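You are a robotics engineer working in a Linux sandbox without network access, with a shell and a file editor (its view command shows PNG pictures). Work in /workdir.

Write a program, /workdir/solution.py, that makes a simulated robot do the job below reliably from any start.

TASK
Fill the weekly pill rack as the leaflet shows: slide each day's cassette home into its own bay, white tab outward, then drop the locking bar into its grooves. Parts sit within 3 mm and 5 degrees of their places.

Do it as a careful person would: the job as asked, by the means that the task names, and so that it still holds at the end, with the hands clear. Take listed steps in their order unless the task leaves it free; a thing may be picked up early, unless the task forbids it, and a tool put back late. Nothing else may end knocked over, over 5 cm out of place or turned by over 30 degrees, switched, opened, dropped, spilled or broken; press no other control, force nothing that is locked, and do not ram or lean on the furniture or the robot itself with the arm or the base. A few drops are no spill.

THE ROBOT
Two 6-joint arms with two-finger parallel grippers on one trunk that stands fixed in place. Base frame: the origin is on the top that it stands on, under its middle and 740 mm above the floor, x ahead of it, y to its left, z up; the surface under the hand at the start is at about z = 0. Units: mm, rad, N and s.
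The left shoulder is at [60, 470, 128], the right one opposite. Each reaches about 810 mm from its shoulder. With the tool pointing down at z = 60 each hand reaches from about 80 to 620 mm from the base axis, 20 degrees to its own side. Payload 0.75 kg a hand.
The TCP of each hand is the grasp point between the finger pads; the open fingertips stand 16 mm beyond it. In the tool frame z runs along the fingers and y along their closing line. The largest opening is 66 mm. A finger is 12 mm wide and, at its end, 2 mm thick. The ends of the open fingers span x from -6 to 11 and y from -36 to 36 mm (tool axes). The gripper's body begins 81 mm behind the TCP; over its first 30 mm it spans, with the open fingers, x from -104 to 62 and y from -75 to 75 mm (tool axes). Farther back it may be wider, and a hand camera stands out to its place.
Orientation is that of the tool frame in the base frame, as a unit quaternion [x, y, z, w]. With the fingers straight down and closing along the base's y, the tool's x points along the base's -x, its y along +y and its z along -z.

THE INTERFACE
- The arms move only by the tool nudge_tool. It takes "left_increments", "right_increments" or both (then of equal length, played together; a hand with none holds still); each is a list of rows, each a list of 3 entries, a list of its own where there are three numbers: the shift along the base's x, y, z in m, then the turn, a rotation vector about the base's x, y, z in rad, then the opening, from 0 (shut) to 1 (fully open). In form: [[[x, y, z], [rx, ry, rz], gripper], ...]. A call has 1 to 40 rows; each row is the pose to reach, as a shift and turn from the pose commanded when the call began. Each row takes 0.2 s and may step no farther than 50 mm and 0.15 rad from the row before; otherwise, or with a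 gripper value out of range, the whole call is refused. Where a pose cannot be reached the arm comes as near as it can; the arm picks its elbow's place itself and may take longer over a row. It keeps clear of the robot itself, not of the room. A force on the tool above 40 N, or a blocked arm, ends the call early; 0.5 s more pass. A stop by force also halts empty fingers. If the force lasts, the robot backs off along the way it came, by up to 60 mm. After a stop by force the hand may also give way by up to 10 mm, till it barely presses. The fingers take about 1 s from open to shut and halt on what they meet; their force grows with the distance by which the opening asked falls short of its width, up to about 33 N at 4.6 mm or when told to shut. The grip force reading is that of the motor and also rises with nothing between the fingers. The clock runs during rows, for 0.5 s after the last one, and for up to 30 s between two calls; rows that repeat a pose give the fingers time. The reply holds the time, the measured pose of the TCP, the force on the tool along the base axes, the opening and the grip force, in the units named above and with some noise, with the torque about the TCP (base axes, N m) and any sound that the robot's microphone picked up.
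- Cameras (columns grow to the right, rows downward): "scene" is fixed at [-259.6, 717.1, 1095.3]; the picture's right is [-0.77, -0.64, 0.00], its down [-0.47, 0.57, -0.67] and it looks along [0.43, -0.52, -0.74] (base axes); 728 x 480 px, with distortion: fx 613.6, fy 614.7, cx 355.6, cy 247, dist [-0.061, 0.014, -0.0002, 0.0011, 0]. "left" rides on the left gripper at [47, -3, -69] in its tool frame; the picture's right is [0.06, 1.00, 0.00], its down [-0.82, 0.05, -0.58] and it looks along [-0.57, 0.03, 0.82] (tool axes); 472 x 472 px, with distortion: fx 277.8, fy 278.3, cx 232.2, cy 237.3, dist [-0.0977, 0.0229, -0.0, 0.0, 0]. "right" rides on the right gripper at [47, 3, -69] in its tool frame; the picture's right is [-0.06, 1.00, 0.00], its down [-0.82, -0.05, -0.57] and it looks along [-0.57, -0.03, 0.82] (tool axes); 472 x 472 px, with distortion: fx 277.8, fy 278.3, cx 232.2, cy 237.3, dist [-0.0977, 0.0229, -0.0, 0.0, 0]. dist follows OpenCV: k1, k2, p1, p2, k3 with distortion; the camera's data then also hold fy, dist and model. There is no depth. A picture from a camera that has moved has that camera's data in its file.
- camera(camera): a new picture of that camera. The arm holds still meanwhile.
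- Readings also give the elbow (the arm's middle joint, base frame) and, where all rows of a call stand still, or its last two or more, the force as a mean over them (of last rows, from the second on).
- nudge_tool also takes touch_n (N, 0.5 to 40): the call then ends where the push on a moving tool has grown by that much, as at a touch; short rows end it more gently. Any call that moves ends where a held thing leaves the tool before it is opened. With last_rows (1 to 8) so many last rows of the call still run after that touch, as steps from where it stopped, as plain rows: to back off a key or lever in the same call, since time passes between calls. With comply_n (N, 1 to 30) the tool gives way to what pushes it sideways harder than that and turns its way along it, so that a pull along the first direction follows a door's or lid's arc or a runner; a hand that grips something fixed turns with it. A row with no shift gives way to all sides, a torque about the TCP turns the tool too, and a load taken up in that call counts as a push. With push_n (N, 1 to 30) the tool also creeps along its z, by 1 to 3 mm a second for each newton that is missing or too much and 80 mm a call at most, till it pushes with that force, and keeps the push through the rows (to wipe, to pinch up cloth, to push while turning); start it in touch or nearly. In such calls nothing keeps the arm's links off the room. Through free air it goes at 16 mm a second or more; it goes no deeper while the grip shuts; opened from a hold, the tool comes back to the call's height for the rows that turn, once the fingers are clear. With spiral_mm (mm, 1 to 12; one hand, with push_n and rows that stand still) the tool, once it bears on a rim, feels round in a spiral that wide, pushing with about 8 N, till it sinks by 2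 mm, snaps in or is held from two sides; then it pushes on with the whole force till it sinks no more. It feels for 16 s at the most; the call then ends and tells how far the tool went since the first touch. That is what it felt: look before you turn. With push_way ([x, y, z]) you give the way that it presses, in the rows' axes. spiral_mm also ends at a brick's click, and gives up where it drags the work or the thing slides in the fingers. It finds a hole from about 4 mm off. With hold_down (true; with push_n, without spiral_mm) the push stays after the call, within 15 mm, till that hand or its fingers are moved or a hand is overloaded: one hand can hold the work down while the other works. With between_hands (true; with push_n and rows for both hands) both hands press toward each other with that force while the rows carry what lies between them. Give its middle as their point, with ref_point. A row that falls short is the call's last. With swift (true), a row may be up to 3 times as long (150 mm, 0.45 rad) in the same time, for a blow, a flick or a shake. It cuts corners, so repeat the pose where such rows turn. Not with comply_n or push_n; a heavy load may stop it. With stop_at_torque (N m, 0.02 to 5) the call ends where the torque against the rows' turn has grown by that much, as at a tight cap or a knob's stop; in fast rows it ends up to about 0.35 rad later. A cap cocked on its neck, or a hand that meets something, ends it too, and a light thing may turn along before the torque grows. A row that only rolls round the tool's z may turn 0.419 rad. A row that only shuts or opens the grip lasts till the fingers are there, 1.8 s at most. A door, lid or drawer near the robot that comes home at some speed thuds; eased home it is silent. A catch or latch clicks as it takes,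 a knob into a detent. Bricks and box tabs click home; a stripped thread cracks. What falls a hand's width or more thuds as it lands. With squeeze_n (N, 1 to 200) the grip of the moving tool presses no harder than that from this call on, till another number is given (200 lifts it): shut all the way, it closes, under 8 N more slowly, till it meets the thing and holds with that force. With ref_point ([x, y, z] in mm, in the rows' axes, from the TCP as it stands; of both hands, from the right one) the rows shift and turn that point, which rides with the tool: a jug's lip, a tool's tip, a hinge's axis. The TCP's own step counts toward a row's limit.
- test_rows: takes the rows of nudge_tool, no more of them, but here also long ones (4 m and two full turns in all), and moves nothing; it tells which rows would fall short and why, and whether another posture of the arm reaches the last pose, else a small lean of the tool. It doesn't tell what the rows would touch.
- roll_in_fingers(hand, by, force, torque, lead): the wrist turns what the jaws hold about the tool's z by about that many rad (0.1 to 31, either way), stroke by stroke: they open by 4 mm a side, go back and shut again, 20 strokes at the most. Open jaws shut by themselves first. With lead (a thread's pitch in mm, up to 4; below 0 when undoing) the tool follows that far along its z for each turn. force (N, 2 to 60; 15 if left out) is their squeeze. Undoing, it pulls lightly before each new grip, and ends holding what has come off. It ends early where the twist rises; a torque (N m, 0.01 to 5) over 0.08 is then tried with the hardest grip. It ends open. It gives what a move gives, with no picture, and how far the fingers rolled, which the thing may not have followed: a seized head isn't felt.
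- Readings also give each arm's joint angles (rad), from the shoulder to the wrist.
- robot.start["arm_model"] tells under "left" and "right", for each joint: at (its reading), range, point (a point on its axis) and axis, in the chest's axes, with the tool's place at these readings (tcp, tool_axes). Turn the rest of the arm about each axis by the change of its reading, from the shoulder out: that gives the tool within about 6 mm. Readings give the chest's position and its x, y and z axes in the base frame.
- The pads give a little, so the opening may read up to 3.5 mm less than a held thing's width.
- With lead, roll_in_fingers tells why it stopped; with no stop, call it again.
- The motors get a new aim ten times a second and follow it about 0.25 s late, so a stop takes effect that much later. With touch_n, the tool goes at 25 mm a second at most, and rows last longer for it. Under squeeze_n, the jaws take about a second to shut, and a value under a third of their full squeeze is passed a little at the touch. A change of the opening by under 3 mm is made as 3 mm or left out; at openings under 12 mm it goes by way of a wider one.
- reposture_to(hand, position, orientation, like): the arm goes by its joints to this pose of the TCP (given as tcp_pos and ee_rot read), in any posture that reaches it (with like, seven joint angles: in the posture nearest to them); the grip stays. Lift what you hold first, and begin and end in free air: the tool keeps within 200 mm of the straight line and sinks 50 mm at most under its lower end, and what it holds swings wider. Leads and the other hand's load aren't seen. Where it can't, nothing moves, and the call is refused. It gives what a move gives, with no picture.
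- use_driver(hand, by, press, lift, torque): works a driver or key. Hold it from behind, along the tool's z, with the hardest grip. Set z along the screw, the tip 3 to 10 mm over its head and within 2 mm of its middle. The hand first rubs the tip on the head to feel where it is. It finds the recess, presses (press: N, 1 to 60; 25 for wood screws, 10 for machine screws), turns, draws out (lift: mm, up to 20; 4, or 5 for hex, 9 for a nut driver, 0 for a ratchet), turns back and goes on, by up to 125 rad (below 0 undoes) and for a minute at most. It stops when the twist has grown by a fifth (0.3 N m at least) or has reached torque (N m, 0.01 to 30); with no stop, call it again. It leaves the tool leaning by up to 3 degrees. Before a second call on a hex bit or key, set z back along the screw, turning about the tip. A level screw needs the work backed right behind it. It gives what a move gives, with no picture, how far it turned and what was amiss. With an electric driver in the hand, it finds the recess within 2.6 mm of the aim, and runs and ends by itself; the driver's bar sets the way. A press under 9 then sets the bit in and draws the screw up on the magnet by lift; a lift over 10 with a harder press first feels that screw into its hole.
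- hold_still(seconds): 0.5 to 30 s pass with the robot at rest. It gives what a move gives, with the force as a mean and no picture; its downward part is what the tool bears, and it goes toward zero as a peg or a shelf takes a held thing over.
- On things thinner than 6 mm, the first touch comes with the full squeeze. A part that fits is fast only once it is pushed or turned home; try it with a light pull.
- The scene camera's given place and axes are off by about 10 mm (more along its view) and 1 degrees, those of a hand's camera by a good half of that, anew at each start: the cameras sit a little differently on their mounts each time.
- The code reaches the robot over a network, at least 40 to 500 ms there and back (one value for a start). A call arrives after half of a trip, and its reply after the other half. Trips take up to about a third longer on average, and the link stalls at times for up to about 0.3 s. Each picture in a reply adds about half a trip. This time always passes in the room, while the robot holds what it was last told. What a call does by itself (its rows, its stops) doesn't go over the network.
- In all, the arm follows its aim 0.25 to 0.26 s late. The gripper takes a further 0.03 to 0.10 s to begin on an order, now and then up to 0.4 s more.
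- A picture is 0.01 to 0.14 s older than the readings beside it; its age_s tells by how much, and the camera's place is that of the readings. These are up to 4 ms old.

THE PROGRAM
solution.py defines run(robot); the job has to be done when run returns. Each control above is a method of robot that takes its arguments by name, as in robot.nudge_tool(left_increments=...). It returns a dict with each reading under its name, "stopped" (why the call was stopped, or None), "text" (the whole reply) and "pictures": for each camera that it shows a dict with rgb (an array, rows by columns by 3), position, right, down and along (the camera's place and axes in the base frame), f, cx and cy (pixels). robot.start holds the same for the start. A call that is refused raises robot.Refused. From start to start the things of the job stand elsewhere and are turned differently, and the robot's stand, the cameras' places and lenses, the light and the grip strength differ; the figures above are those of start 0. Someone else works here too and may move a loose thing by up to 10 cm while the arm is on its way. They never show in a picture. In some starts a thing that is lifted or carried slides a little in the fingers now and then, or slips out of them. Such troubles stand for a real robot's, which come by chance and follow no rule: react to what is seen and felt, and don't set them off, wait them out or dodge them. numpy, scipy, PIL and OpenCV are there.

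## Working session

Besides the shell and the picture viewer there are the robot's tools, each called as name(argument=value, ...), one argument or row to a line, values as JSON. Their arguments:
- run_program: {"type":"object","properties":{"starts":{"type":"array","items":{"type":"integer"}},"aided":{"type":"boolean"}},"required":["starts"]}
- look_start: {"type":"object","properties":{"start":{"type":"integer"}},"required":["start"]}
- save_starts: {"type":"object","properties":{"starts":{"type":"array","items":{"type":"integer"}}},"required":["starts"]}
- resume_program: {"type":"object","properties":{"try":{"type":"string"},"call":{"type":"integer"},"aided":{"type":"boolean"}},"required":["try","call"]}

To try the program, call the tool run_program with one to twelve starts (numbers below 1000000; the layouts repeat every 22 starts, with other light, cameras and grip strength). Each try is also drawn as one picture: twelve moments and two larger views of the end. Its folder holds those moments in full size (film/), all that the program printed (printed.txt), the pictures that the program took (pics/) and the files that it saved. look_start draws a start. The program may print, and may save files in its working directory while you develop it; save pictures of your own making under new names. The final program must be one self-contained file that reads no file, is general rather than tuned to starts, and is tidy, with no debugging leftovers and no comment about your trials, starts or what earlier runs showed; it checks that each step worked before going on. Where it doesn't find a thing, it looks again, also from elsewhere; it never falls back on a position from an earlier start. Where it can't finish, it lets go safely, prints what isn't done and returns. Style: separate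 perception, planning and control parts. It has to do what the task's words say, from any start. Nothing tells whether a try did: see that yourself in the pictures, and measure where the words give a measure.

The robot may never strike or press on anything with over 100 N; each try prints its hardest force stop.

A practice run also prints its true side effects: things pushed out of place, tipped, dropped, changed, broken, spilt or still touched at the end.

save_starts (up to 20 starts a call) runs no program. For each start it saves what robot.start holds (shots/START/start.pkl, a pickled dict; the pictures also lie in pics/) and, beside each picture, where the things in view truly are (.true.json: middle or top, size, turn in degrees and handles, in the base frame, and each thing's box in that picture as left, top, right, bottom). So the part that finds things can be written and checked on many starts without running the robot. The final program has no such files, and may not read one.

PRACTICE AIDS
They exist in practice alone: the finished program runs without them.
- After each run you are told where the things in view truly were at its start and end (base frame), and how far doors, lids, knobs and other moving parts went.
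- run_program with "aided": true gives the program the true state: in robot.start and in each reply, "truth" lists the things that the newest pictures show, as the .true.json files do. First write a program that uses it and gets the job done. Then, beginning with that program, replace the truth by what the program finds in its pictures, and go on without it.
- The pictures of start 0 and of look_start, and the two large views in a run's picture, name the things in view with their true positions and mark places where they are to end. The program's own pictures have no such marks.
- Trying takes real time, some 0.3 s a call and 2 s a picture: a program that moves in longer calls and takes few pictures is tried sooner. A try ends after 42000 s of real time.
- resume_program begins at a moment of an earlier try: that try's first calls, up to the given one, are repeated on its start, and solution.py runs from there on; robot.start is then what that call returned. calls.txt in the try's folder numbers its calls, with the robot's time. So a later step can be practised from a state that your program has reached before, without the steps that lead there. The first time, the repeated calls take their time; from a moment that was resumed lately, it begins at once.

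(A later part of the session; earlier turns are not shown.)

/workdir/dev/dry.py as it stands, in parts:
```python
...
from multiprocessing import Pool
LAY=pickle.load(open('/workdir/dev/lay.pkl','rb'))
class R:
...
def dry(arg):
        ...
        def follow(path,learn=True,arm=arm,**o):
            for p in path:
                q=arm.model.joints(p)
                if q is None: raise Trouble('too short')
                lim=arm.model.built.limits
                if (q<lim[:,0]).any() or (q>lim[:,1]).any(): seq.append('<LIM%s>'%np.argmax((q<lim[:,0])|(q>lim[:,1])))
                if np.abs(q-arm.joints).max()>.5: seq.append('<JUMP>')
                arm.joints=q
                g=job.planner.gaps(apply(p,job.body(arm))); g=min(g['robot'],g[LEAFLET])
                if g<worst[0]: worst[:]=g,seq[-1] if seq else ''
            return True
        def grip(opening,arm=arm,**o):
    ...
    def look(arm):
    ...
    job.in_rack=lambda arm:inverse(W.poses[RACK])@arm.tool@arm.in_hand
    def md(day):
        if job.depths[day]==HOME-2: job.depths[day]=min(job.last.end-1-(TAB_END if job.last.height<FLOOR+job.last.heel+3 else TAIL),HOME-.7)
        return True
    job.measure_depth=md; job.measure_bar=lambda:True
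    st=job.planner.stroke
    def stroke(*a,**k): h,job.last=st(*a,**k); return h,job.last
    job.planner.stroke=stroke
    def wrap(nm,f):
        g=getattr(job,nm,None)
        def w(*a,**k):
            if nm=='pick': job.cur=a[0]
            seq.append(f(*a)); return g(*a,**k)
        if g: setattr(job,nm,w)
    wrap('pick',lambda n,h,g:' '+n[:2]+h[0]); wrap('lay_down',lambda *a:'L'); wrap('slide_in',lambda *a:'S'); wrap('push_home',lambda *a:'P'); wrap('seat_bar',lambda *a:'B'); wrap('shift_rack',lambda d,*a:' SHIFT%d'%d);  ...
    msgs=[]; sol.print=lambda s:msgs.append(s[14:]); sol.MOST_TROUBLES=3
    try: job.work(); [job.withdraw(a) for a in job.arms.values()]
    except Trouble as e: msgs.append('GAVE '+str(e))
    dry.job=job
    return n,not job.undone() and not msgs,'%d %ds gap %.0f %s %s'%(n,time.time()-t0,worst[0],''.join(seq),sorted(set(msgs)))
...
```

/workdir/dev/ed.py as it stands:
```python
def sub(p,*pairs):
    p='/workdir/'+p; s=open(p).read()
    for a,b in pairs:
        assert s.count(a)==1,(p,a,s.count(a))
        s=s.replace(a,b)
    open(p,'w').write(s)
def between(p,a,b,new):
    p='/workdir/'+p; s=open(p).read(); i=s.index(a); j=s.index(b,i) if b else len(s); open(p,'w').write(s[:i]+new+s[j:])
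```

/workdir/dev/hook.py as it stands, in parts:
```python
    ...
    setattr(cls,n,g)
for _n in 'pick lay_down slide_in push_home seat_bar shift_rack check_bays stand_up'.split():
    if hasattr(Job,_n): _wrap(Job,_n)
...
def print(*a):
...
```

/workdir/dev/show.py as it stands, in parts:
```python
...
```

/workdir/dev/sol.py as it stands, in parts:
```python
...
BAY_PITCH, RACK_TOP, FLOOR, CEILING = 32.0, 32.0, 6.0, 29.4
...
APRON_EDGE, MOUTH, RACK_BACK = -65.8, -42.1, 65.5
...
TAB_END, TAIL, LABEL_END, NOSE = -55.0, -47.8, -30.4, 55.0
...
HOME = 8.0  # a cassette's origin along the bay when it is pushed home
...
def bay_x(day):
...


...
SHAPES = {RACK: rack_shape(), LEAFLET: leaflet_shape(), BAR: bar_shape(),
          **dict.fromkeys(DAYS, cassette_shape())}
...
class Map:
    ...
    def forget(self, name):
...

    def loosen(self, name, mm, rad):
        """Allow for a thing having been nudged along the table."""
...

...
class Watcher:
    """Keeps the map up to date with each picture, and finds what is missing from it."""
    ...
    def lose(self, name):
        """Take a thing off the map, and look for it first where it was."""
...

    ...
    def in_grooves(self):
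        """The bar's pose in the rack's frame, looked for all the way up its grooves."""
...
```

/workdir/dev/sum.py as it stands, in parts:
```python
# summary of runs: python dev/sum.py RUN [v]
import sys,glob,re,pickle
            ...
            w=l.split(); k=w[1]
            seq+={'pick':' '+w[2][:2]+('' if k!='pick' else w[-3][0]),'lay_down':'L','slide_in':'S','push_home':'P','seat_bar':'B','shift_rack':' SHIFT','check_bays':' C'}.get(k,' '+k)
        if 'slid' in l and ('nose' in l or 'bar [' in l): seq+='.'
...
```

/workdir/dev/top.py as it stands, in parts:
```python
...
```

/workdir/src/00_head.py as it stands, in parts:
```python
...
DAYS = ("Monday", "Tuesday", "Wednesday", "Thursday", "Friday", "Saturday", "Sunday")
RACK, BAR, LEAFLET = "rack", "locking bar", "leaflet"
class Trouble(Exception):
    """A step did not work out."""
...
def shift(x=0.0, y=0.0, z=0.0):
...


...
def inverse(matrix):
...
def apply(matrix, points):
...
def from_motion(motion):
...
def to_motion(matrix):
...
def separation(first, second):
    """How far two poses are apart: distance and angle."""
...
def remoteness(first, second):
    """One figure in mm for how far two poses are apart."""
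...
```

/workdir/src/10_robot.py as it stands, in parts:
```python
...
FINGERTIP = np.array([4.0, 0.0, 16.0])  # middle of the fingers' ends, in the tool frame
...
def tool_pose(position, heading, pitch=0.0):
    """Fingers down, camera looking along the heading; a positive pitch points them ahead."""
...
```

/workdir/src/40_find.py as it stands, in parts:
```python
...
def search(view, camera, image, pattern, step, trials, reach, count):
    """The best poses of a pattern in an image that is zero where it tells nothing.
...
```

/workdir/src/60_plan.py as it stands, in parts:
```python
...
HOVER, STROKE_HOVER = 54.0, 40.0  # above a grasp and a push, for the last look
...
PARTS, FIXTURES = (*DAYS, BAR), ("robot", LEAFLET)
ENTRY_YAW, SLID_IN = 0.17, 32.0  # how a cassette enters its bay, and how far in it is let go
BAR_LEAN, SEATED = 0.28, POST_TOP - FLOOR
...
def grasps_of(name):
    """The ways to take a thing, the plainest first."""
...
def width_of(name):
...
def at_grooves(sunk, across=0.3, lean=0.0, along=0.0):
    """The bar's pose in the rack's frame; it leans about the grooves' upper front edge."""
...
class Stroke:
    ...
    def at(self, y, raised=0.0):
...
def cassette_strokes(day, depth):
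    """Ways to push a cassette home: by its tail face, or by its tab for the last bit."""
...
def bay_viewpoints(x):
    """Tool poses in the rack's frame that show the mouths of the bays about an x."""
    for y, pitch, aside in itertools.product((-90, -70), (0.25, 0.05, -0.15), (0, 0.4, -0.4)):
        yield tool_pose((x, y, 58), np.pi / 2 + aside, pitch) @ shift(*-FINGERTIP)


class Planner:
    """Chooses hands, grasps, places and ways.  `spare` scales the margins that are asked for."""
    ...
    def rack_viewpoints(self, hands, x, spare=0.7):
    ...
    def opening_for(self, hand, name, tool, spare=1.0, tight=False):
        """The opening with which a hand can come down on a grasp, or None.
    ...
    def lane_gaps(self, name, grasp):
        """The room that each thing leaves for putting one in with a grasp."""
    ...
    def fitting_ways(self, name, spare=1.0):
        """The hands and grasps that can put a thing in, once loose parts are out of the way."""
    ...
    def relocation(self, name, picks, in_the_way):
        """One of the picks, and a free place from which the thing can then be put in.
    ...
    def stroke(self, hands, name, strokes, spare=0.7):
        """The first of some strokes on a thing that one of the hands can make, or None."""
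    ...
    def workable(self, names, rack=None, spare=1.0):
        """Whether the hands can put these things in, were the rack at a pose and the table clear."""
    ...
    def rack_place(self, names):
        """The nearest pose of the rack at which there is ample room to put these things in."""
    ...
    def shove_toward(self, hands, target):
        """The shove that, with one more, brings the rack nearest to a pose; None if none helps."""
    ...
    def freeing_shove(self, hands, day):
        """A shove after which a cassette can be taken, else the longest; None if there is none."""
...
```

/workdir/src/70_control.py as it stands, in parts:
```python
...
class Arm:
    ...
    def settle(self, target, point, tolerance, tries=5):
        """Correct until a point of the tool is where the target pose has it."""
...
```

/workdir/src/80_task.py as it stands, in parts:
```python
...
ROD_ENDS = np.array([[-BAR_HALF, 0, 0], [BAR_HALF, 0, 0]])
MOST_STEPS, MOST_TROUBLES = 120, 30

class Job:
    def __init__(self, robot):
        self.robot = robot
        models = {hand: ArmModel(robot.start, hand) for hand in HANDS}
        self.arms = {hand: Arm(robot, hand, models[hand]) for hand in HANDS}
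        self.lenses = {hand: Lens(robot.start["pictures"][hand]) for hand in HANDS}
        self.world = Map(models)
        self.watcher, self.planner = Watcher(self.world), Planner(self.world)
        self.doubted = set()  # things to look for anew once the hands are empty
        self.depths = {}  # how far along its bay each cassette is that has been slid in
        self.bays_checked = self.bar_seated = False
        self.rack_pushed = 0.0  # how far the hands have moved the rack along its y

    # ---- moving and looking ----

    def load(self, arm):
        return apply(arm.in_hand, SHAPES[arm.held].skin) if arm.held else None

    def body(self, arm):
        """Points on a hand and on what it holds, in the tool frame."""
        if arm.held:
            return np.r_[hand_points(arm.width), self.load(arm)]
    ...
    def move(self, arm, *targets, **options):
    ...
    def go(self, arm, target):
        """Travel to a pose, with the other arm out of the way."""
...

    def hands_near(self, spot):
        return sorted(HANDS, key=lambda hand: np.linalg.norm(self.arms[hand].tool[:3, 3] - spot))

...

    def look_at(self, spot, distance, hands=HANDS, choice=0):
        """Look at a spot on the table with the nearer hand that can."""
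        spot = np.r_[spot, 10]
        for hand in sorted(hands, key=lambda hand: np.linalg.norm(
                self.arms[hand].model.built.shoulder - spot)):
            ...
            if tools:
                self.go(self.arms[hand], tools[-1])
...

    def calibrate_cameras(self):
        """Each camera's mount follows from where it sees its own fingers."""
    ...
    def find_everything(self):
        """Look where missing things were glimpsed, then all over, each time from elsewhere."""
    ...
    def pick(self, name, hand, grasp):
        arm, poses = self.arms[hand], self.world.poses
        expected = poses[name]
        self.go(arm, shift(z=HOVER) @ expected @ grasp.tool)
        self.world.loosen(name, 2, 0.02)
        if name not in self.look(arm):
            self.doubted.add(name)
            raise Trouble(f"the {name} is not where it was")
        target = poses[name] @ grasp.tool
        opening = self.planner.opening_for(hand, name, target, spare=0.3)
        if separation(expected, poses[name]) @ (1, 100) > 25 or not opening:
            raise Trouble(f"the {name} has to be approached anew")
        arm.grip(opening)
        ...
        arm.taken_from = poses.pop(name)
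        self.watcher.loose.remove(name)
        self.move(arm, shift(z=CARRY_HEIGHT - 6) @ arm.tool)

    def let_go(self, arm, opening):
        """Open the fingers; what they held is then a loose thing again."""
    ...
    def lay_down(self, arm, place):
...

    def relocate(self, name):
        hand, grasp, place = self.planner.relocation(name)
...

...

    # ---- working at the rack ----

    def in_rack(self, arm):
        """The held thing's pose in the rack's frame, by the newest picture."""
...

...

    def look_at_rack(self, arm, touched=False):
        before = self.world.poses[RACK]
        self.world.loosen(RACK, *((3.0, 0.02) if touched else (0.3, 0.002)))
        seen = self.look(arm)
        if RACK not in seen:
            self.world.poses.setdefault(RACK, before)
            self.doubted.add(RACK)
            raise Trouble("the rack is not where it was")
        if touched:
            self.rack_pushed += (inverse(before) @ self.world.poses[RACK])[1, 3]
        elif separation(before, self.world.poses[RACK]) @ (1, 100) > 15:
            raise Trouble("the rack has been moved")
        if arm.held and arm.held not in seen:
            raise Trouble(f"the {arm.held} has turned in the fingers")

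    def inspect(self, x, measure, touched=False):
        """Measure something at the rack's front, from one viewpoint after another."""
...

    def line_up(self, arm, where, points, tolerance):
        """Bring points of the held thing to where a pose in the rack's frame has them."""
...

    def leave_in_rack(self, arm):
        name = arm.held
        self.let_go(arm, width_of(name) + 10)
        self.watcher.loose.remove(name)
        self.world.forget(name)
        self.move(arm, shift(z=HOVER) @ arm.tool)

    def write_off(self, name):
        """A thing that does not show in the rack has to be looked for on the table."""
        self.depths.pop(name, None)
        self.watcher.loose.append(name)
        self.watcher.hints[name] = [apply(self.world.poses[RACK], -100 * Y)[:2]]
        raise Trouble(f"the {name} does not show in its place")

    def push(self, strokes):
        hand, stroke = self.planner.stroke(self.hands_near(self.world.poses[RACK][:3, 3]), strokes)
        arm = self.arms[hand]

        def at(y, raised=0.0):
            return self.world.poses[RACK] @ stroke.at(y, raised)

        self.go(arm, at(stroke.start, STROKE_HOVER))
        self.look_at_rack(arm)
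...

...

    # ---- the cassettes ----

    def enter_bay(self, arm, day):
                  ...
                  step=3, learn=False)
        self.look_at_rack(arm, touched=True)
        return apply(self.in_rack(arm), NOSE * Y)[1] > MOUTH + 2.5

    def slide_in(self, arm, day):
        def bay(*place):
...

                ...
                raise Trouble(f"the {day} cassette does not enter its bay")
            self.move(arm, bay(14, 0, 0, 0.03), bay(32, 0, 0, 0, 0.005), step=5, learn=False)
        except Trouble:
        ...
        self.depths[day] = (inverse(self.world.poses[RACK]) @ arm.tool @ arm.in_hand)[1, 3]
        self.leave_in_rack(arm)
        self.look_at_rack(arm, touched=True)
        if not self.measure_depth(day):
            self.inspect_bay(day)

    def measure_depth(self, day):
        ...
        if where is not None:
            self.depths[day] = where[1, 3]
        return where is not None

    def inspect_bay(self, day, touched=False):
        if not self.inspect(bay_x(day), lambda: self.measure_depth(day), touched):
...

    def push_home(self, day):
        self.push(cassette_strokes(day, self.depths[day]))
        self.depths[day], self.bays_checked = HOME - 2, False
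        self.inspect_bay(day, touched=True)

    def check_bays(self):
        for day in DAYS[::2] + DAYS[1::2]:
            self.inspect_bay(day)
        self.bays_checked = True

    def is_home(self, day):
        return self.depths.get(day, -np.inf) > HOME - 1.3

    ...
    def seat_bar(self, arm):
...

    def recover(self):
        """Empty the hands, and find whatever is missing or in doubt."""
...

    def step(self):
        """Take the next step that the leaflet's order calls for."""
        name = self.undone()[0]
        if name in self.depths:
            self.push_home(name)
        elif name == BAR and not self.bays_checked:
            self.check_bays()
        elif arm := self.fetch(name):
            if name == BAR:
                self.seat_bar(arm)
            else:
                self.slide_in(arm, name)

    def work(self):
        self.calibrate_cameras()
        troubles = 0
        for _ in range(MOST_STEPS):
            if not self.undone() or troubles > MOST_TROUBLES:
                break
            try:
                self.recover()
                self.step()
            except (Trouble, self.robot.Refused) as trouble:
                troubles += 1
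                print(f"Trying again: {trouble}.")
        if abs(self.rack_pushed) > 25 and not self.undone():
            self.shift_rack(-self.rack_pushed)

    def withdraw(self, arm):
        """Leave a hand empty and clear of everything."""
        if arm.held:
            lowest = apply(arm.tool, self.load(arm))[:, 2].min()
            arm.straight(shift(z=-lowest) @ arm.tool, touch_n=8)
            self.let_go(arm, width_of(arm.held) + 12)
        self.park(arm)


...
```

```bash
cd /workdir && python - <<'E'
import sys; sys.path.insert(0,'/workdir/dev')
from ed import *
T='src/80_task.py'
sub('src/60_plan.py',('''    for y, pitch, aside in itertools.product((-90, -70), (0.25, 0.05, -0.15), (0, 0.4, -0.4)):
        yield tool_pose((x, y, 58), np.pi / 2 + aside, pitch) @ shift(*-FINGERTIP)
''','''    for y, pitch, aside in itertools.product((-90, -70), (0.25, 0.05, -0.15), (0, 0.4, -0.4)):
        yield tool_pose((x + 20 * aside, y, 58), np.pi / 2 + aside, pitch) @ shift(*-FINGERTIP)
'''))
between(T,'        self.watcher, self.planner =','    # ---- moving','''        self.watcher, self.planner = Watcher(self.world), Planner(models, self.world.poses)
        self.doubted = set()  # things to look for anew once the hands are empty
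        self.failures = collections.Counter()  # of grasps, so that the next one is another
        self.depths = {}  # how far along its bay each cassette is that has been slid in
        self.unchecked = set()  # parts in the rack that have not been measured since they moved
        self.bays_checked = self.bar_in = False
        self.rack_moved = np.eye(4)  # by the hands, in all

''')
sub(T,('''        self.go(arm, shift(z=HOVER) @ expected @ grasp.tool)
''','''        self.failures[name] += 1
        self.go(arm, shift(z=HOVER) @ expected @ grasp.tool)
'''),
('''opening_for(hand, name, target, spare=0.3)
        if separation(expected, poses[name]) @ (1, 100) > 25 or not opening:
''','''opening_for(hand, name, target, spare=0.2, tight=True)
        if remoteness(expected, poses[name]) > 25 or not opening:
'''),
('''        self.watcher.loose.remove(name)
        self.move(arm, shift(z=CARRY''','''        self.watcher.loose.remove(name)
        del self.failures[name]
        self.move(arm, shift(z=CARRY'''))
between(T,'    def relocate(self','    # ---- working at the rack','''    def picks(self, name, ways=None, tight=False):
        """The best ways to take a thing; after a failure, others come first."""
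        picks = collections.deque(itertools.islice(
            self.planner.picks(name, self.world.poses[name], ways, 1 - 0.3 * tight, tight), 24))
        picks.rotate(-(self.failures[name] // 2))
        return list(picks)

    def relocate(self, name, in_the_way):
        """Bring a thing to a place from which it can be put in, or at least work it free."""
        for tight in (False, True):
            if plan := self.planner.relocation(name, self.picks(name, tight=tight), in_the_way):
                hand, grasp, place = plan
                self.pick(name, hand, grasp)
                return self.lay_down(self.arms[hand], place)
        gaps = self.planner.gaps(apply(self.world.poses[name], SHAPES[name].skin), [name])
        for other in sorted(set(gaps) & set(PARTS), key=gaps.get):
            plan = gaps[other] < 40 and self.planner.relocation(other, self.picks(other), True)
            if plan:
                self.pick(other, *plan[:2])
                return self.lay_down(self.arms[plan[0]], plan[2])
        shove = name in DAYS and self.planner.freeing_shove(self.hands_near(name), name)
        if not shove:
            raise Trouble(f"no way to move the {name}")
        self.shove(name, *shove)

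    def fetch(self, name):
        """Take a thing so that it can be put in; None if something had to be moved first."""
        ways = list(self.planner.fitting_ways(name))
        if self.clear_lane(name, ways[0][1]):
            return None
        for hand, grasp in self.picks(name, ways):
            self.pick(name, hand, grasp)
            return self.arms[hand]
        return self.relocate(name, in_the_way=False)

    def clear_lane(self, name, grasp):
        """Move a part that lies where a thing is to be put in; False if there is none."""
        for other, gap in self.planner.lane_gaps(name, grasp).items():
            if other in PARTS and gap < 8:
                self.relocate(other, in_the_way=True)
                return True
        return False

    # ---- pushing ----

    def push(self, name, hand, stroke):
        """Make a stroke that is given in the frame of a thing."""
        arm, expected = self.arms[hand], self.world.poses[name]
        self.go(arm, expected @ stroke.at(stroke.start, STROKE_HOVER))
        self.look_again(arm, name)
        where = self.world.poses[name]
        arm.grip(0, squeeze_n=8)
        self.move(arm, where @ stroke.at(stroke.start, 3))
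        if not arm.held_back:
            arm.settle(where @ stroke.at(stroke.start), FINGERTIP, 1.2, tries=3)
        if arm.held_back:
            raise Trouble("the fingers met something before a push")
        self.move(arm, where @ stroke.at(stroke.end - 4), step=10)
        self.move(arm, where @ stroke.at(stroke.end), step=2, learn=False)
        self.move(arm, where @ stroke.at(stroke.end - 6, 4),
                  where @ stroke.at(stroke.end - 16, STROKE_HOVER))

    def shove(self, name, hand, stroke, move):
        """Push a thing along the table, and see where it has got to."""
        self.push(name, hand, stroke)
        before = self.world.poses[name]
        self.watcher.lose(name)
        self.watcher.hints[name] = [(before @ move)[:2, 3]]
        self.find_everything()
        if name == RACK:
            self.rack_moved = self.rack_moved @ inverse(before) @ self.world.poses[RACK]

    def move_rack(self, target, near_enough):
        for _ in range(8):
            shove = self.planner.shove_toward(self.hands_near(RACK), target)
            if not shove:
                break
            self.shove(RACK, *shove)
            if near_enough():
                return
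        raise Trouble("the rack could not be shoved far enough")

    def make_room(self, names):
        """Shove the rack to where the hands can work at it."""
        self.move_rack(self.planner.rack_place(names),
                       lambda: self.planner.workable(names, spare=1.2))

    def rack_is_back(self):
        return (separation(np.eye(4), self.rack_moved) < (35, 0.3)).all()

''')
between(T,'    def look_at_rack(self','    def line_up','''    def look_at_rack(self, arm, touched=False):
        before = self.world.poses[RACK]
        self.look_again(arm, RACK, touched)
        if touched:
            self.rack_moved = self.rack_moved @ inverse(before) @ self.world.poses[RACK]

    def inspect(self, x, measure):
        """Measure something at the rack's front, from one viewpoint after another."""
        for hand, tool in list(self.planner.rack_viewpoints(self.hands_near(RACK), x))[::4][:3]:
            self.go(self.arms[hand], tool)
            self.look_at_rack(self.arms[hand], touched=True)
            if measure():
                return True
        return False

''')
sub(T,('''    def look_at(self, spot''','''    def look_again(self, arm, name, touched=False):
        """Make sure of the thing that a hand is about to work on, and of what the hand holds."""
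        before = self.world.poses[name]
        self.world.loosen(name, *((3.0, 0.02) if touched or name != RACK else (0.3, 0.002)))
        seen = self.look(arm)
        if name not in seen:
            self.world.poses.setdefault(name, before)
            self.doubted.add(name)
            raise Trouble(f"the {name} is not where it was")
        if remoteness(before, self.world.poses[name]) > 25 and not touched:
            raise Trouble(f"the {name} has to be approached anew")
        if arm.held and arm.held not in seen:
            raise Trouble(f"the {arm.held} has turned in the fingers")

    def look_at(self, spot'''),
('''    def hands_near(self, spot):
        return''','''    def hands_near(self, name):
        spot = self.world.poses[name][:3, 3]
        return'''),
('''        expected = poses[name]
        self.failures[name] += 1
        self.go(arm, shift(z=HOVER) @ expected @ grasp.tool)
        self.world.loosen(name, 2, 0.02)
        if name not in self.look(arm):
            self.doubted.add(name)
            raise Trouble(f"the {name} is not where it was")
''','''        self.failures[name] += 1
        self.go(arm, shift(z=HOVER) @ poses[name] @ grasp.tool)
        self.look_again(arm, name)
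'''),
("if remoteness(expected, poses[name]) > 25 or not opening:\n            raise Trouble(f\"the {name} has to be approached anew\")","if not opening:\n            raise Trouble(f\"there is no room for the fingers at the {name}\")"))
between(T,'    def leave_in_rack','    # ---- the cassettes','''    def leave_in_rack(self, arm):
        name = arm.held
        self.let_go(arm, width_of(name) + 10)
        self.watcher.loose.remove(name)
        self.world.forget(name)
        self.unchecked.add(name)
        self.move(arm, shift(z=HOVER) @ arm.tool)
        self.look_at_rack(arm, touched=True)

    def verify(self, name):
        """Measure a part in the rack; one that does not show there has to be looked for."""
        x, measure = (0, self.measure_bar) if name == BAR else (
            bay_x(name), functools.partial(self.measure_depth, name))
        if not self.inspect(x, measure):
            self.unchecked.remove(name)
            self.depths.pop(name, None)
            self.bar_in &= name != BAR
            self.watcher.loose.append(name)
            self.watcher.hints[name] = [apply(self.world.poses[RACK], (x, -90, 0))[:2]]
            raise Trouble(f"the {name} does not show in its place")

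''')
sub(T,('''        return apply(self.in_rack(arm), NOSE * Y)[1] > MOUTH + 2.5
''','''        x, y, _ = apply(self.in_rack(arm), NOSE * Y)
        return y > MOUTH + 2.5 and abs(x - bay_x(day)) < 8
'''),("bay(32, 0, 0, 0, 0.005)","bay(SLID_IN, 0, 0, 0, 0.005)"),
('''        self.look_at_rack(arm, touched=True)
        if not self.measure_depth(day):
            self.inspect_bay(day)
''','''        self.measure_depth(day)
'''),
('''            self.depths[day] = where[1, 3]
''','''            self.depths[day] = where[1, 3]
            self.unchecked.remove(day)
'''))
between(T,'    def inspect_bay','    def is_home','''    def push_home(self, day):
        way = self.planner.stroke(self.hands_near(RACK), RACK, cassette_strokes(day, self.depths[day]))
        if not way:
            return self.clear_lane(day, grasps_of(day)[0]) or self.make_room(self.undone())
        self.unchecked.add(day)
        self.bays_checked = False
        self.push(RACK, *way)
        self.depths[day] = HOME - 2

''')
between(T,'''        self.leave_in_rack(arm)
        self.look_at_rack(arm, touched=True)
        self.bar_seated''','    def recover','''        self.bar_in = True
        self.leave_in_rack(arm)
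        self.measure_bar()

    def measure_bar(self):
        where = self.watcher.in_grooves()
        if where is not None and np.abs(
                apply(where, ROD_ENDS) - apply(at_grooves(SEATED), ROD_ENDS)).max() < 2.5:
            self.unchecked.remove(BAR)
        return BAR not in self.unchecked

    # ---- the whole job ----

    def undone(self):
        return [name for name in PARTS if name in self.unchecked
                or not (self.bar_in if name == BAR else self.is_home(name))]

''')
between(T,'    def step(self','    def withdraw','''    def step(self):
        """Take the next step that the leaflet's order calls for."""
        name = self.undone()[0]
        if name in self.unchecked:
            self.verify(name)
        elif name in self.depths:
            self.push_home(name)
        elif name == BAR and not self.bays_checked:
            self.unchecked.update(DAYS)
            self.bays_checked = True
        elif not self.planner.workable([name]):
            self.make_room(self.undone())
        elif arm := self.fetch(name):
            if name == BAR:
                self.seat_bar(arm)
            else:
                self.slide_in(arm, name)

    def work(self):
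        self.calibrate_cameras()
        troubles = 0
        for _ in range(MOST_STEPS):
            if troubles > MOST_TROUBLES or not self.undone() and self.rack_is_back():
                break
            try:
                self.recover()
                if self.undone():
                    self.step()
                else:
                    self.move_rack(self.world.poses[RACK] @ inverse(self.rack_moved),
                                   self.rack_is_back)
            except (Trouble, self.robot.Refused) as trouble:
                troubles += 1
                print(f"Trying again: {trouble}.")

''')
sub(T,("MOST_STEPS, MOST_TROUBLES = 120, 30","MOST_STEPS, MOST_TROUBLES = 160, 30"))
sub('dev/hook.py',("'pick lay_down slide_in push_home seat_bar shift_rack check_bays stand_up'","'pick lay_down slide_in push_home seat_bar shove verify stand_up'"))
sub('dev/sum.py',("'shift_rack':' SHIFT','check_bays':' C'","'shove':' shove'+w[2][:2],'verify':'v'"))
between('dev/dry.py','    def md(day):','    def wrap','''    def md(day):
        if job.depths[day]==HOME-2: job.depths[day]=min(job.last.end-1-(TAB_END if job.last.height<FLOOR+job.last.heel+3 else TAIL),HOME-.7)
        job.unchecked.remove(day); return True
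    job.measure_depth=md; job.measure_bar=lambda:job.unchecked.remove(BAR) or True
    pu=job.push
    def push(name,hand,stroke): job.last=stroke; pu(name,hand,stroke)
    job.push=push; sh=job.shove
    def shove(name,hand,stroke,move):
        m=to_motion(move)*[1,1,0,0,0,rng.uniform(.7,1.3)]+rng.normal(0,1,6)*[2,2,0,0,0,.02]
        def fe(): W.poses[name]=W.poses[name]@from_motion(m)
        job.find_everything=fe
        try: sh(name,hand,stroke,move)
        finally: job.find_everything=lambda:None
        if name==RACK: seq.append('(%d,%d)'%tuple(separation(np.eye(4),job.rack_moved)*[1,57.3]))
    job.shove=shove
''')
sub('dev/dry.py',("wrap('shift_rack',lambda d,*a:' SHIFT%d'%d); wrap('nudge',lambda n,*a:' nudge'+n[:2]); wrap('move_rack',lambda *a:' RACK')","wrap('shove',lambda n,*a:' >'+n[:2])"),("                if q is None: raise Trouble('too short')\n",""))
E
python dev/build.py 99 dev/rec.py dev/hook.py && cd dev && time python dry.py 0 0 22
```

```text
0 4s gap 8  MolSP TulSP WerSP ThlSP FrrL FrrSP SarSP SurSP lolB []
1 8s gap 6  MorL MorSPP TulSPP WerSPP ThrSPP FrrSP SalL SarSP SurSP lolL lorB []
2 6s gap 15  MorSP TulSP WerSP ThrSP FrrSP SalL SarSP SurSP lolL lorB []
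3 6s gap 5  MorSPP TulSPP WerSPP ThrSP FrrSP SalL SarSP SurSP lolL lorB []
4 7s gap 11  SalL MorL MorSP TulSP WerSP ThlSP FrrSP SalSP SurL SulSP lolB []
5 8s gap 20  lolL MorSP TulSP ThlL WerSP ThlSP FrrSP SalSP SurL SulSP lolB []
6 5s gap 17  MorSP TurSP WerSP ThrSP FrrSP SarSP SurSP lolL lorB []
7 5s gap 10  SarL MorSP TulSP WerSP ThrSP FrrSP SarSP SurSP lolL lorB []
8 6s gap 16  MorSP TulL TurSP WerSP ThlL ThrSP FrrSP SarSP SurSP lolL lorB []
9 8s gap 4  MorSP TulL TurSP WerSP ThlSP FrrL FrrSP SalSP SurSP lolL lorB []
10 8s gap 9  >ra(30,14) >ra(7,24) MorSP TulSP lolL WerSP ThlSP FrrSP SalSP SurL SulSP lolB >ra(25,10) []
11 7s gap 6  SalL MorSP TulL TurSP WerSP ThrSP FrrSP SalSP SurSP lolB []
12 6s gap 13  ThrL MorSP TurSP WerSP ThrSP FrrSP SalL SarSP SurSP lolL lorB []
13 8s gap 4  >ra(37,16) MorSPP TulL TurSPP WerSPP ThlSP FrrSP SalSP SurSP lolB >ra(4,5) []
14 6s gap 10  ThrL MorSP TurSP WerSP ThrSP FrrSP SalL SarSP SurL SurSP lolL lorB []
15 9s gap 12  >ra(29,0) MorSPP TulL TurSPP WerSPP ThrSPP FrrSPP SalL SarSPP SurSPPP lolL lorB []
16 7s gap 10  MorSP TulSP ThrL WerSP ThrSP FrrL FrrSP SarSP SurSP lolL lorB []
17 8s gap 13  TurL MorSP TurSP WerL WerSP ThlL ThrSP FrrSP SalL SarSP SurSP lolL lorB []
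18 5s gap 15  TurL MolSP TurSP WerSP ThlSP FrrSP SalL SarSP SurSP lolB []
19 5s gap 9  MorSP TulSP WerSP ThrSP FrrSP SarSP SurSP lolL lorB []
20 6s gap 7  TurL MorL MorSP TurSP WerSP ThrSP FrrSP SarSP SurSP lolL lorB []
21 6s gap 4  WerL MorSP TulSP WerSP ThlL ThrSP FrrSP SalL SarSP SurSP lolB []
22 of 22
real	1m26.926s
user	2m46.186s
sys	0m0.768s
```

```bash
cd /workdir/dev; (nohup python dry.py 3 22 132 > /workdir/v/dry.txt 2>&1 &) ; echo started
```

```text
started
```

run_program(
  starts=[0,3,10,15,16],
  aided=true,
)

```text
start 0: the program ran to its end; ended at 682 s after 346 calls; force stops 0; side effects: none; picture: runs/016_start0/film.png
truly, at the start (base frame, mm): weekly pill rack middle [395.0, 11.0, 16.0], turned -79.0 degrees; monday pill cassette middle [152.0, -77.0, 11.0], turned -69.0 degrees; tuesday pill cassette middle [524.0, 323.0, 11.0], turned -130.0 degrees; wednesday pill cassette middle [337.0, -342.0, 11.0], turned -101.0 degrees; thursday pill cassette middle [197.0, 175.0, 11.0], turned 79.0 degrees; friday pill cassette middle [86.0, -248.0, 11.0], turned 175.0 degrees; saturday pill cassette middle [148.0, 14.0, 11.0], turned -88.0 degrees; sunday pill cassette middle [423.0, -221.0, 11.0], turned -74.0 degrees; locking bar middle [420.0, 305.0, 22.0], turned -90.0 degrees; leaflet middle [614.0, 0.0, 133.0], turned -90.0 degrees
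truly, at the end (base frame, mm): weekly pill rack middle [406.0, 9.0, 16.0], turned -79.0 degrees; monday pill cassette middle [394.0, 105.0, 17.0], turned -79.0 degrees; tuesday pill cassette middle [401.0, 73.0, 17.0], turned -79.0 degrees; wednesday pill cassette middle [407.0, 42.0, 17.0], turned -79.0 degrees; thursday pill cassette middle [414.0, 10.0, 17.0], turned -79.0 degrees; friday pill cassette middle [420.0, -21.0, 17.0], turned -79.0 degrees; saturday pill cassette middle [426.0, -53.0, 17.0], turned -79.0 degrees; sunday pill cassette middle [433.0, -84.0, 17.0], turned -79.0 degrees; locking bar middle [352.0, -2.0, 28.0], turned -78.0 degrees
The rack is filled and locked.

start 3: the program ran to its end; ended at 795 s after 405 calls; force stops 0; side effects: none; picture: runs/016_start3/film.png
truly, at the start (base frame, mm): weekly pill rack middle [338.0, -90.0, 16.0], turned -88.0 degrees; monday pill cassette middle [455.0, -75.0, 11.0], turned -4.0 degrees; tuesday pill cassette middle [271.0, 117.0, 11.0], turned 88.0 degrees; wednesday pill cassette middle [181.0, -208.0, 11.0], turned -11.0 degrees; thursday pill cassette middle [116.0, -56.0, 11.0], turned 101.0 degrees; friday pill cassette middle [271.0, -369.0, 11.0], turned -33.0 degrees; saturday pill cassette middle [562.0, 113.0, 11.0], turned -157.0 degrees; sunday pill cassette middle [430.0, -339.0, 11.0], turned 143.0 degrees; locking bar middle [356.0, 192.0, 22.0], turned -90.0 degrees; leaflet middle [623.0, -176.0, 133.0], turned -88.0 degrees
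truly, at the end (base frame, mm): weekly pill rack middle [348.0, -85.0, 16.0], turned -87.0 degrees; monday pill cassette middle [350.0, 11.0, 17.0], turned -87.0 degrees; tuesday pill cassette middle [352.0, -21.0, 17.0], turned -87.0 degrees; wednesday pill cassette middle [353.0, -53.0, 17.0], turned -87.0 degrees; thursday pill cassette middle [355.0, -85.0, 17.0], turned -87.0 degrees; saturday pill cassette middle [359.0, -149.0, 17.0], turned -87.0 degrees; sunday pill cassette middle [361.0, -181.0, 17.0], turned -87.0 degrees; locking bar middle [292.0, -89.0, 28.0], turned -87.0 degrees; leaflet middle [623.0, -176.0, 133.0], turned -88.0 degrees
The rack is filled and locked.

start 10: the program ran to its end; ended at 976 s after 407 calls; force stops 0; side effects: none; picture: runs/016_start10/film.png
truly, at the start (base frame, mm): weekly pill rack middle [284.0, -86.0, 16.0], turned 142.0 degrees; monday pill cassette middle [229.0, -382.0, 11.0], turned -81.0 degrees; tuesday pill cassette middle [269.0, 123.0, 11.0], turned 144.0 degrees; wednesday pill cassette middle [191.0, -299.0, 11.0], turned 56.0 degrees; thursday pill cassette middle [445.0, 173.0, 11.0], turned -120.0 degrees; friday pill cassette middle [227.0, -522.0, 11.0], turned -125.0 degrees; saturday pill cassette middle [106.0, 138.0, 11.0], turned -92.0 degrees; sunday pill cassette middle [373.0, -396.0, 11.0], turned -45.0 degrees; locking bar middle [350.0, 189.0, 22.0], turned -92.0 degrees; leaflet middle [576.0, -145.0, 133.0], turned -91.0 degrees
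truly, at the end (base frame, mm): weekly pill rack middle [303.0, -63.0, 16.0], turned 149.0 degrees; monday pill cassette middle [381.0, -119.0, 17.0], turned 149.0 degrees; tuesday pill cassette middle [354.0, -103.0, 17.0], turned 149.0 degrees; wednesday pill cassette middle [327.0, -86.0, 17.0], turned 149.0 degrees; thursday pill cassette middle [299.0, -70.0, 17.0], turned 149.0 degrees; friday pill cassette middle [272.0, -53.0, 17.0], turned 149.0 degrees; saturday pill cassette middle [245.0, -36.0, 17.0], turned 149.0 degrees; sunday pill cassette middle [217.0, -20.0, 17.0], turned 149.0 degrees; locking bar middle [331.0, -16.0, 28.0], turned 149.0 degrees; leaflet middle [576.0, -145.0, 133.0], turned -91.0 degrees
The rack is filled and locked.

start 15: the program ran to its end; ended at 999 s after 465 calls; force stops 0; side effects: none; picture: runs/016_start15/film.png
truly, at the start (base frame, mm): weekly pill rack middle [366.0, -175.0, 16.0], turned 90.0 degrees; monday pill cassette middle [292.0, -403.0, 11.0], turned -108.0 degrees; tuesday pill cassette middle [510.0, 231.0, 11.0], turned -38.0 degrees; wednesday pill cassette middle [161.0, -160.0, 11.0], turned -103.0 degrees; thursday pill cassette middle [177.0, 41.0, 11.0], turned 54.0 degrees; friday pill cassette middle [250.0, -512.0, 11.0], turned -53.0 degrees; saturday pill cassette middle [131.0, 169.0, 11.0], turned -51.0 degrees; sunday pill cassette middle [435.0, -407.0, 11.0], turned -171.0 degrees; locking bar middle [390.0, 145.0, 22.0], turned -82.0 degrees; leaflet middle [613.0, -82.0, 133.0], turned -90.0 degrees
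truly, at the end (base frame, mm): weekly pill rack middle [369.0, -176.0, 16.0], turned 90.0 degrees; locking bar middle [424.0, -176.0, 28.0], turned 90.0 degrees
The rack is filled and locked.

start 16: the program ran to its end; ended at 775 s after 382 calls; force stops 0; side effects: none; picture: runs/016_start16/film.png
truly, at the start (base frame, mm): weekly pill rack middle [387.0, -81.0, 16.0], turned -87.0 degrees; monday pill cassette middle [208.0, -235.0, 11.0], turned -49.0 degrees; tuesday pill cassette middle [109.0, 189.0, 11.0], turned -168.0 degrees; wednesday pill cassette middle [425.0, -258.0, 11.0], turned -96.0 degrees; thursday pill cassette middle [183.0, -96.0, 11.0], turned 95.0 degrees; friday pill cassette middle [490.0, -93.0, 11.0], turned 2.0 degrees; saturday pill cassette middle [213.0, 98.0, 11.0], turned 41.0 degrees; sunday pill cassette middle [361.0, -353.0, 11.0], turned 95.0 degrees; locking bar middle [442.0, 204.0, 22.0], turned -93.0 degrees; leaflet middle [628.0, -87.0, 133.0], turned -89.0 degrees
truly, at the end (base frame, mm): weekly pill rack middle [399.0, -81.0, 16.0], turned -86.0 degrees; monday pill cassette middle [400.0, 16.0, 17.0], turned -86.0 degrees; tuesday pill cassette middle [402.0, -17.0, 17.0], turned -86.0 degrees; wednesday pill cassette middle [404.0, -49.0, 17.0], turned -86.0 degrees; saturday pill cassette middle [411.0, -145.0, 17.0], turned -86.0 degrees; sunday pill cassette middle [413.0, -177.0, 17.0], turned -86.0 degrees; locking bar middle [343.0, -84.0, 28.0], turned -86.0 degrees
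The rack is filled and locked.
```

```bash
cd /workdir && python dev/sum.py 016; cat runs/016*/dbg.txt | grep swing | python -c "
import sys,re,numpy as np
M=np.array([[float(x) for x in re.search(r'miss \[(.*?)\]',l).group(1).split()] for l in sys.stdin]); print(len(M),'swing rms',M.std(0).round(1),'mean',M.mean(0).round(1),'max',abs(M).max(0))"; cat v/dry.txt | cut -c1-230
```

```text
016_start0  MolS...Pv TulS...Pv WerS...Pv ThlS...Pv FrrL FrrS...Pv SarS...Pv SurS......Pvvvvvvvv lolB..!L lolB.....
     the locking bar has turned in the fingers call 308
016_start3  MorS...PvPv TulS.....Pv WerS...Pv ThrS...Pv FrrS! FrrS...Pv SalL SarS...Pv SurS...Pvvvvvvvv lolL lorB!L lorB......
     the Friday slipped out of the fingers call 198
     the rack is not where it was call 358
016_start10  shovera shovera MorS...Pv TulS...Pv WerS....Pv ThlS...Pv FrrS...Pv Sal! SalS...Pv SurL SulS....Pvvvvvvvv lolB...... shovera
     the Saturday is not where it was call 246
016_start15  shovera MorS...PvPv TulL TurS...PvPv WerS...PvPv ThrS...PvPv FrrS...PvPv SalL SarS...PvPv SurS...PvPvvvvvvvv lolL lorB...v shovera
016_start16  MorS....Pv TulS...Pv ThrL WerS....Pv ThrS....Pv FrrL FrrS...Pv SarS...Pv SurS...Pvvvvvvvv lolL lorB!L lorB...
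     the rack is not where it was call 348
346 swing rms [1.5 9.4 2.3] mean [-0.  -0.5  0.2] max [  9.7 173.9  11.6]
24 3s gap 10  MorSP TulSP WerSP ThrL Thr Thr Thr Thr ['no free way for the right hand.']
27 8s gap 7  lolL MorSP TulSP ThlL WerSP ThlSP FrrSP SalSP ['no way to move the Sunday.']
29 8s gap 8  SarL MorSP TulSP ThrLL ThrLL ThrLL ThrL ['no free way for the right hand.']
46 4s gap 28  WerL Mor Mor Mor Mor ['no free way for the right hand.']
51 11s gap 7  MorL MolSP TulSP SalL WerSP Thr Thr ThlSP FrrSP SalSP SurSP lolB ['no free way for the right hand.']
96 9s gap 60  MorLL MorLL MorLL MorL ['no free way for the right hand.']
98 6s gap 60  ['the rack could not be shoved far enough.']
99 7s gap 6  ThlL MorSP TulSP WerSP ThlSP FrrSPP SalSPPP SurSPPP ['no free way for the right hand.']
102 of 110
```

View /workdir/runs/016_start15/film.png

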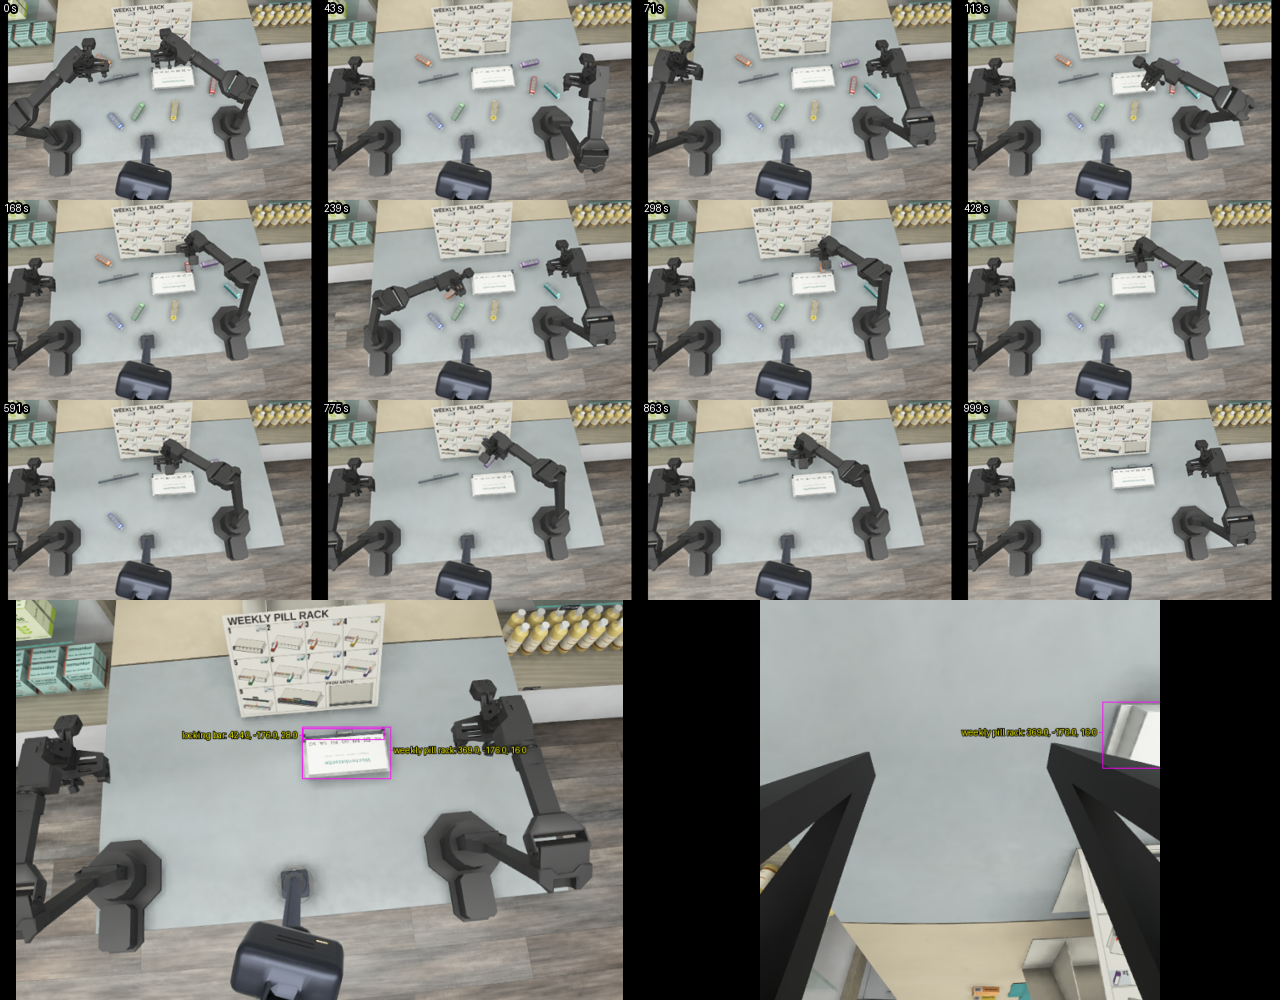

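```bash
cd /workdir && for s in 0 3 16; do grep -A22 -m1 'seat_bar' runs/016_start$s/dbg.txt | grep -v swing | grep -E 'bar \[|!!|grooves' | cut -c1-150 | head -8; echo; done; for s in 10 15; do grep -E 'bar \[|grooves' runs/016_start$s/dbg.txt | cut -c1-150; done; python dev/show.py 016.0 1 308; cp v/a.png v/1.png; python dev/show.py 016.3 1 358; cp v/a.png v/2.png; python dev/show.py 016.16 1 348; cp v/a.png v/3.png; python dev/show.py 016.10 1 246; python - <<'E'
import cv2,numpy as np
cv2.imwrite('/workdir/v/a.png',np.hstack([cv2.imread('/workdir/v/%s.png'%k) for k in '123a']))
E
```

```text
  look#305 l rac,lea,loc slid [  3.4  -3.2   4.2 -58.2  -1.8   3.3] bar [ -0.   -1.4  21.  216.8   5.    4.4]
  look#308 l rac slid [0. 0. 0. 0. 0. 0.] bar [  4.3   1.1  13.9 288.1 -18.9 -10.8]
!! Trouble the locking bar has turned in the fingers call 308
  look#323 l rac,lea,loc slid [-0.2 -0.3 -0.5  1.7 -0.   2.9] bar [  1.3   3.2  22.7 286.1 -10.1   3.5]
  look#330 l rac,loc slid [-0.1 -0.1 -0.2 -3.4  0.7 -0.6] bar [ -0.3   2.1   2.2 277.4   4.1  -4.4]
  look#336 l rac,loc slid [-0.1  0.1 -0.1 -0.9  0.2 -0.2] bar [ -0.3   1.8   4.1 280.2   5.7  -8.4]
  look#338 l rac,loc slid [-0.   0.1 -0.1  0.8  0.   0.2] bar [  0.8   2.7   4.1 282.5  -0.5   0.5]
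  look#340 l rac,loc slid [ 0.2  0.3  0.2  0.5 -0.4 -2.2] bar [ 0.3  0.1 -7.9  4.4 -2.5 -0.5]

!! Trouble the rack is not where it was call 358
  look#377 r loc,lea,rac slid [-0.   0.2  0.2  1.4  0.3 -0.5] bar [  0.2   2.7  17.9 275.   -4.9  -3. ]
  look#384 r loc,rac slid [0.  0.  0.  1.1 0.1 0.3] bar [ -1.2   2.7   2.6 281.2  -2.3   6. ]
  look#390 r loc,rac slid [-0.  -0.   0.   0.2  0.5  0.1] bar [ -1.1   1.6   3.1 276.8   2.9   1.5]
  look#396 r loc,rac slid [0.  0.  0.  0.8 0.2 0.3] bar [  0.8   1.9   2.7 279.4  -5.    2.3]
  look#397 r loc,rac slid [-0.  -0.   0.  -0.2  0.5  0.1] bar [  0.8   1.9   2.7 279.3  -4.5   2.4]
  look#399 r loc,rac slid [ 0.1 -0.  -0.1 -4.  -0.4 -1.2] bar [ 0.6 -0.4 -8.2  1.7  1.3 -1.7]

!! Trouble the rack is not where it was call 348
  look#367 r loc,rac,lea slid [ 0.1  0.1  0.2  0.8 -1.6  2.9] bar [  0.8   3.4  19.2 275.4  -7.1   0.7]
  look#374 r rac,loc slid [ 0.1 -0.1  0.1 -0.1 -0.1  0.7] bar [  0.8   3.3   3.6 281.   -0.4   0.6]
  look#376 r rac,loc slid [ 0.   0.1  0.  -0.3 -0.5 -1.2] bar [ 0.6 -0.4 -8.1  2.7  1.7 -2. ]
  grooves [ -0.4 -55.2   6.1   3.1  -5.1  -1.4]

  look#361 l loc,rac slid [-0.1 -0.1 -0.3  5.1  0.8  0.5] bar [  0.3   2.1  21.3 278.5   5.1   3.4]
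  look#368 l loc,rac slid [-0.   0.2 -0.1  5.1  0.1 -0.6] bar [ -0.1   3.1   5.6 285.6   2.   -3.9]
  look#374 l loc,rac slid [ 0.   0.  -0.  -0.1 -0.4 -0.1] bar [ -0.1   4.    4.1 283.3   3.2  -1.2]
  look#380 l loc,rac slid [ 0.1  0.  -0.2 -7.8  0.  -0. ] bar [ -1.6   3.3   2.8 272.2   5.1  -0. ]
  look#386 l loc,rac slid [ 0.1  0.1 -0.3 -1.4 -0.4 -0.7] bar [  0.    2.1   4.  275.1  -0.3  -2.4]
  look#388 l loc,rac slid [ 0.   0.2 -0.1  2.4 -0.4  0.4] bar [-0.4  0.4 -7.6  7.7  1.4  0.1]
  grooves [ -0.1 -54.9   4.9   3.3   1.3   1.9]
  look#436 r rac,loc slid [-0.1  0.4 -0.   6.3  0.3  0.1] bar [ -1.8   3.8  18.4 284.2   5.   -0.5]
  look#443 r rac,loc slid [ 0.1  0.1 -0.3 -6.  -1.  -0.9] bar [ -0.    2.9   3.3 275.9   2.5  -3. ]
  look#445 r rac,loc slid [ 0.   0.2  0.1  6.1 -0.4  0.5] bar [ 0.2 -0.  -7.8 13.8  2.   0.3]
  grooves [ -0.5 -51.5   5.6  83.7  -2.   -1.2]
  grooves [ -0.4 -55.    5.5 -13.9  -0.3  -0.8]
```

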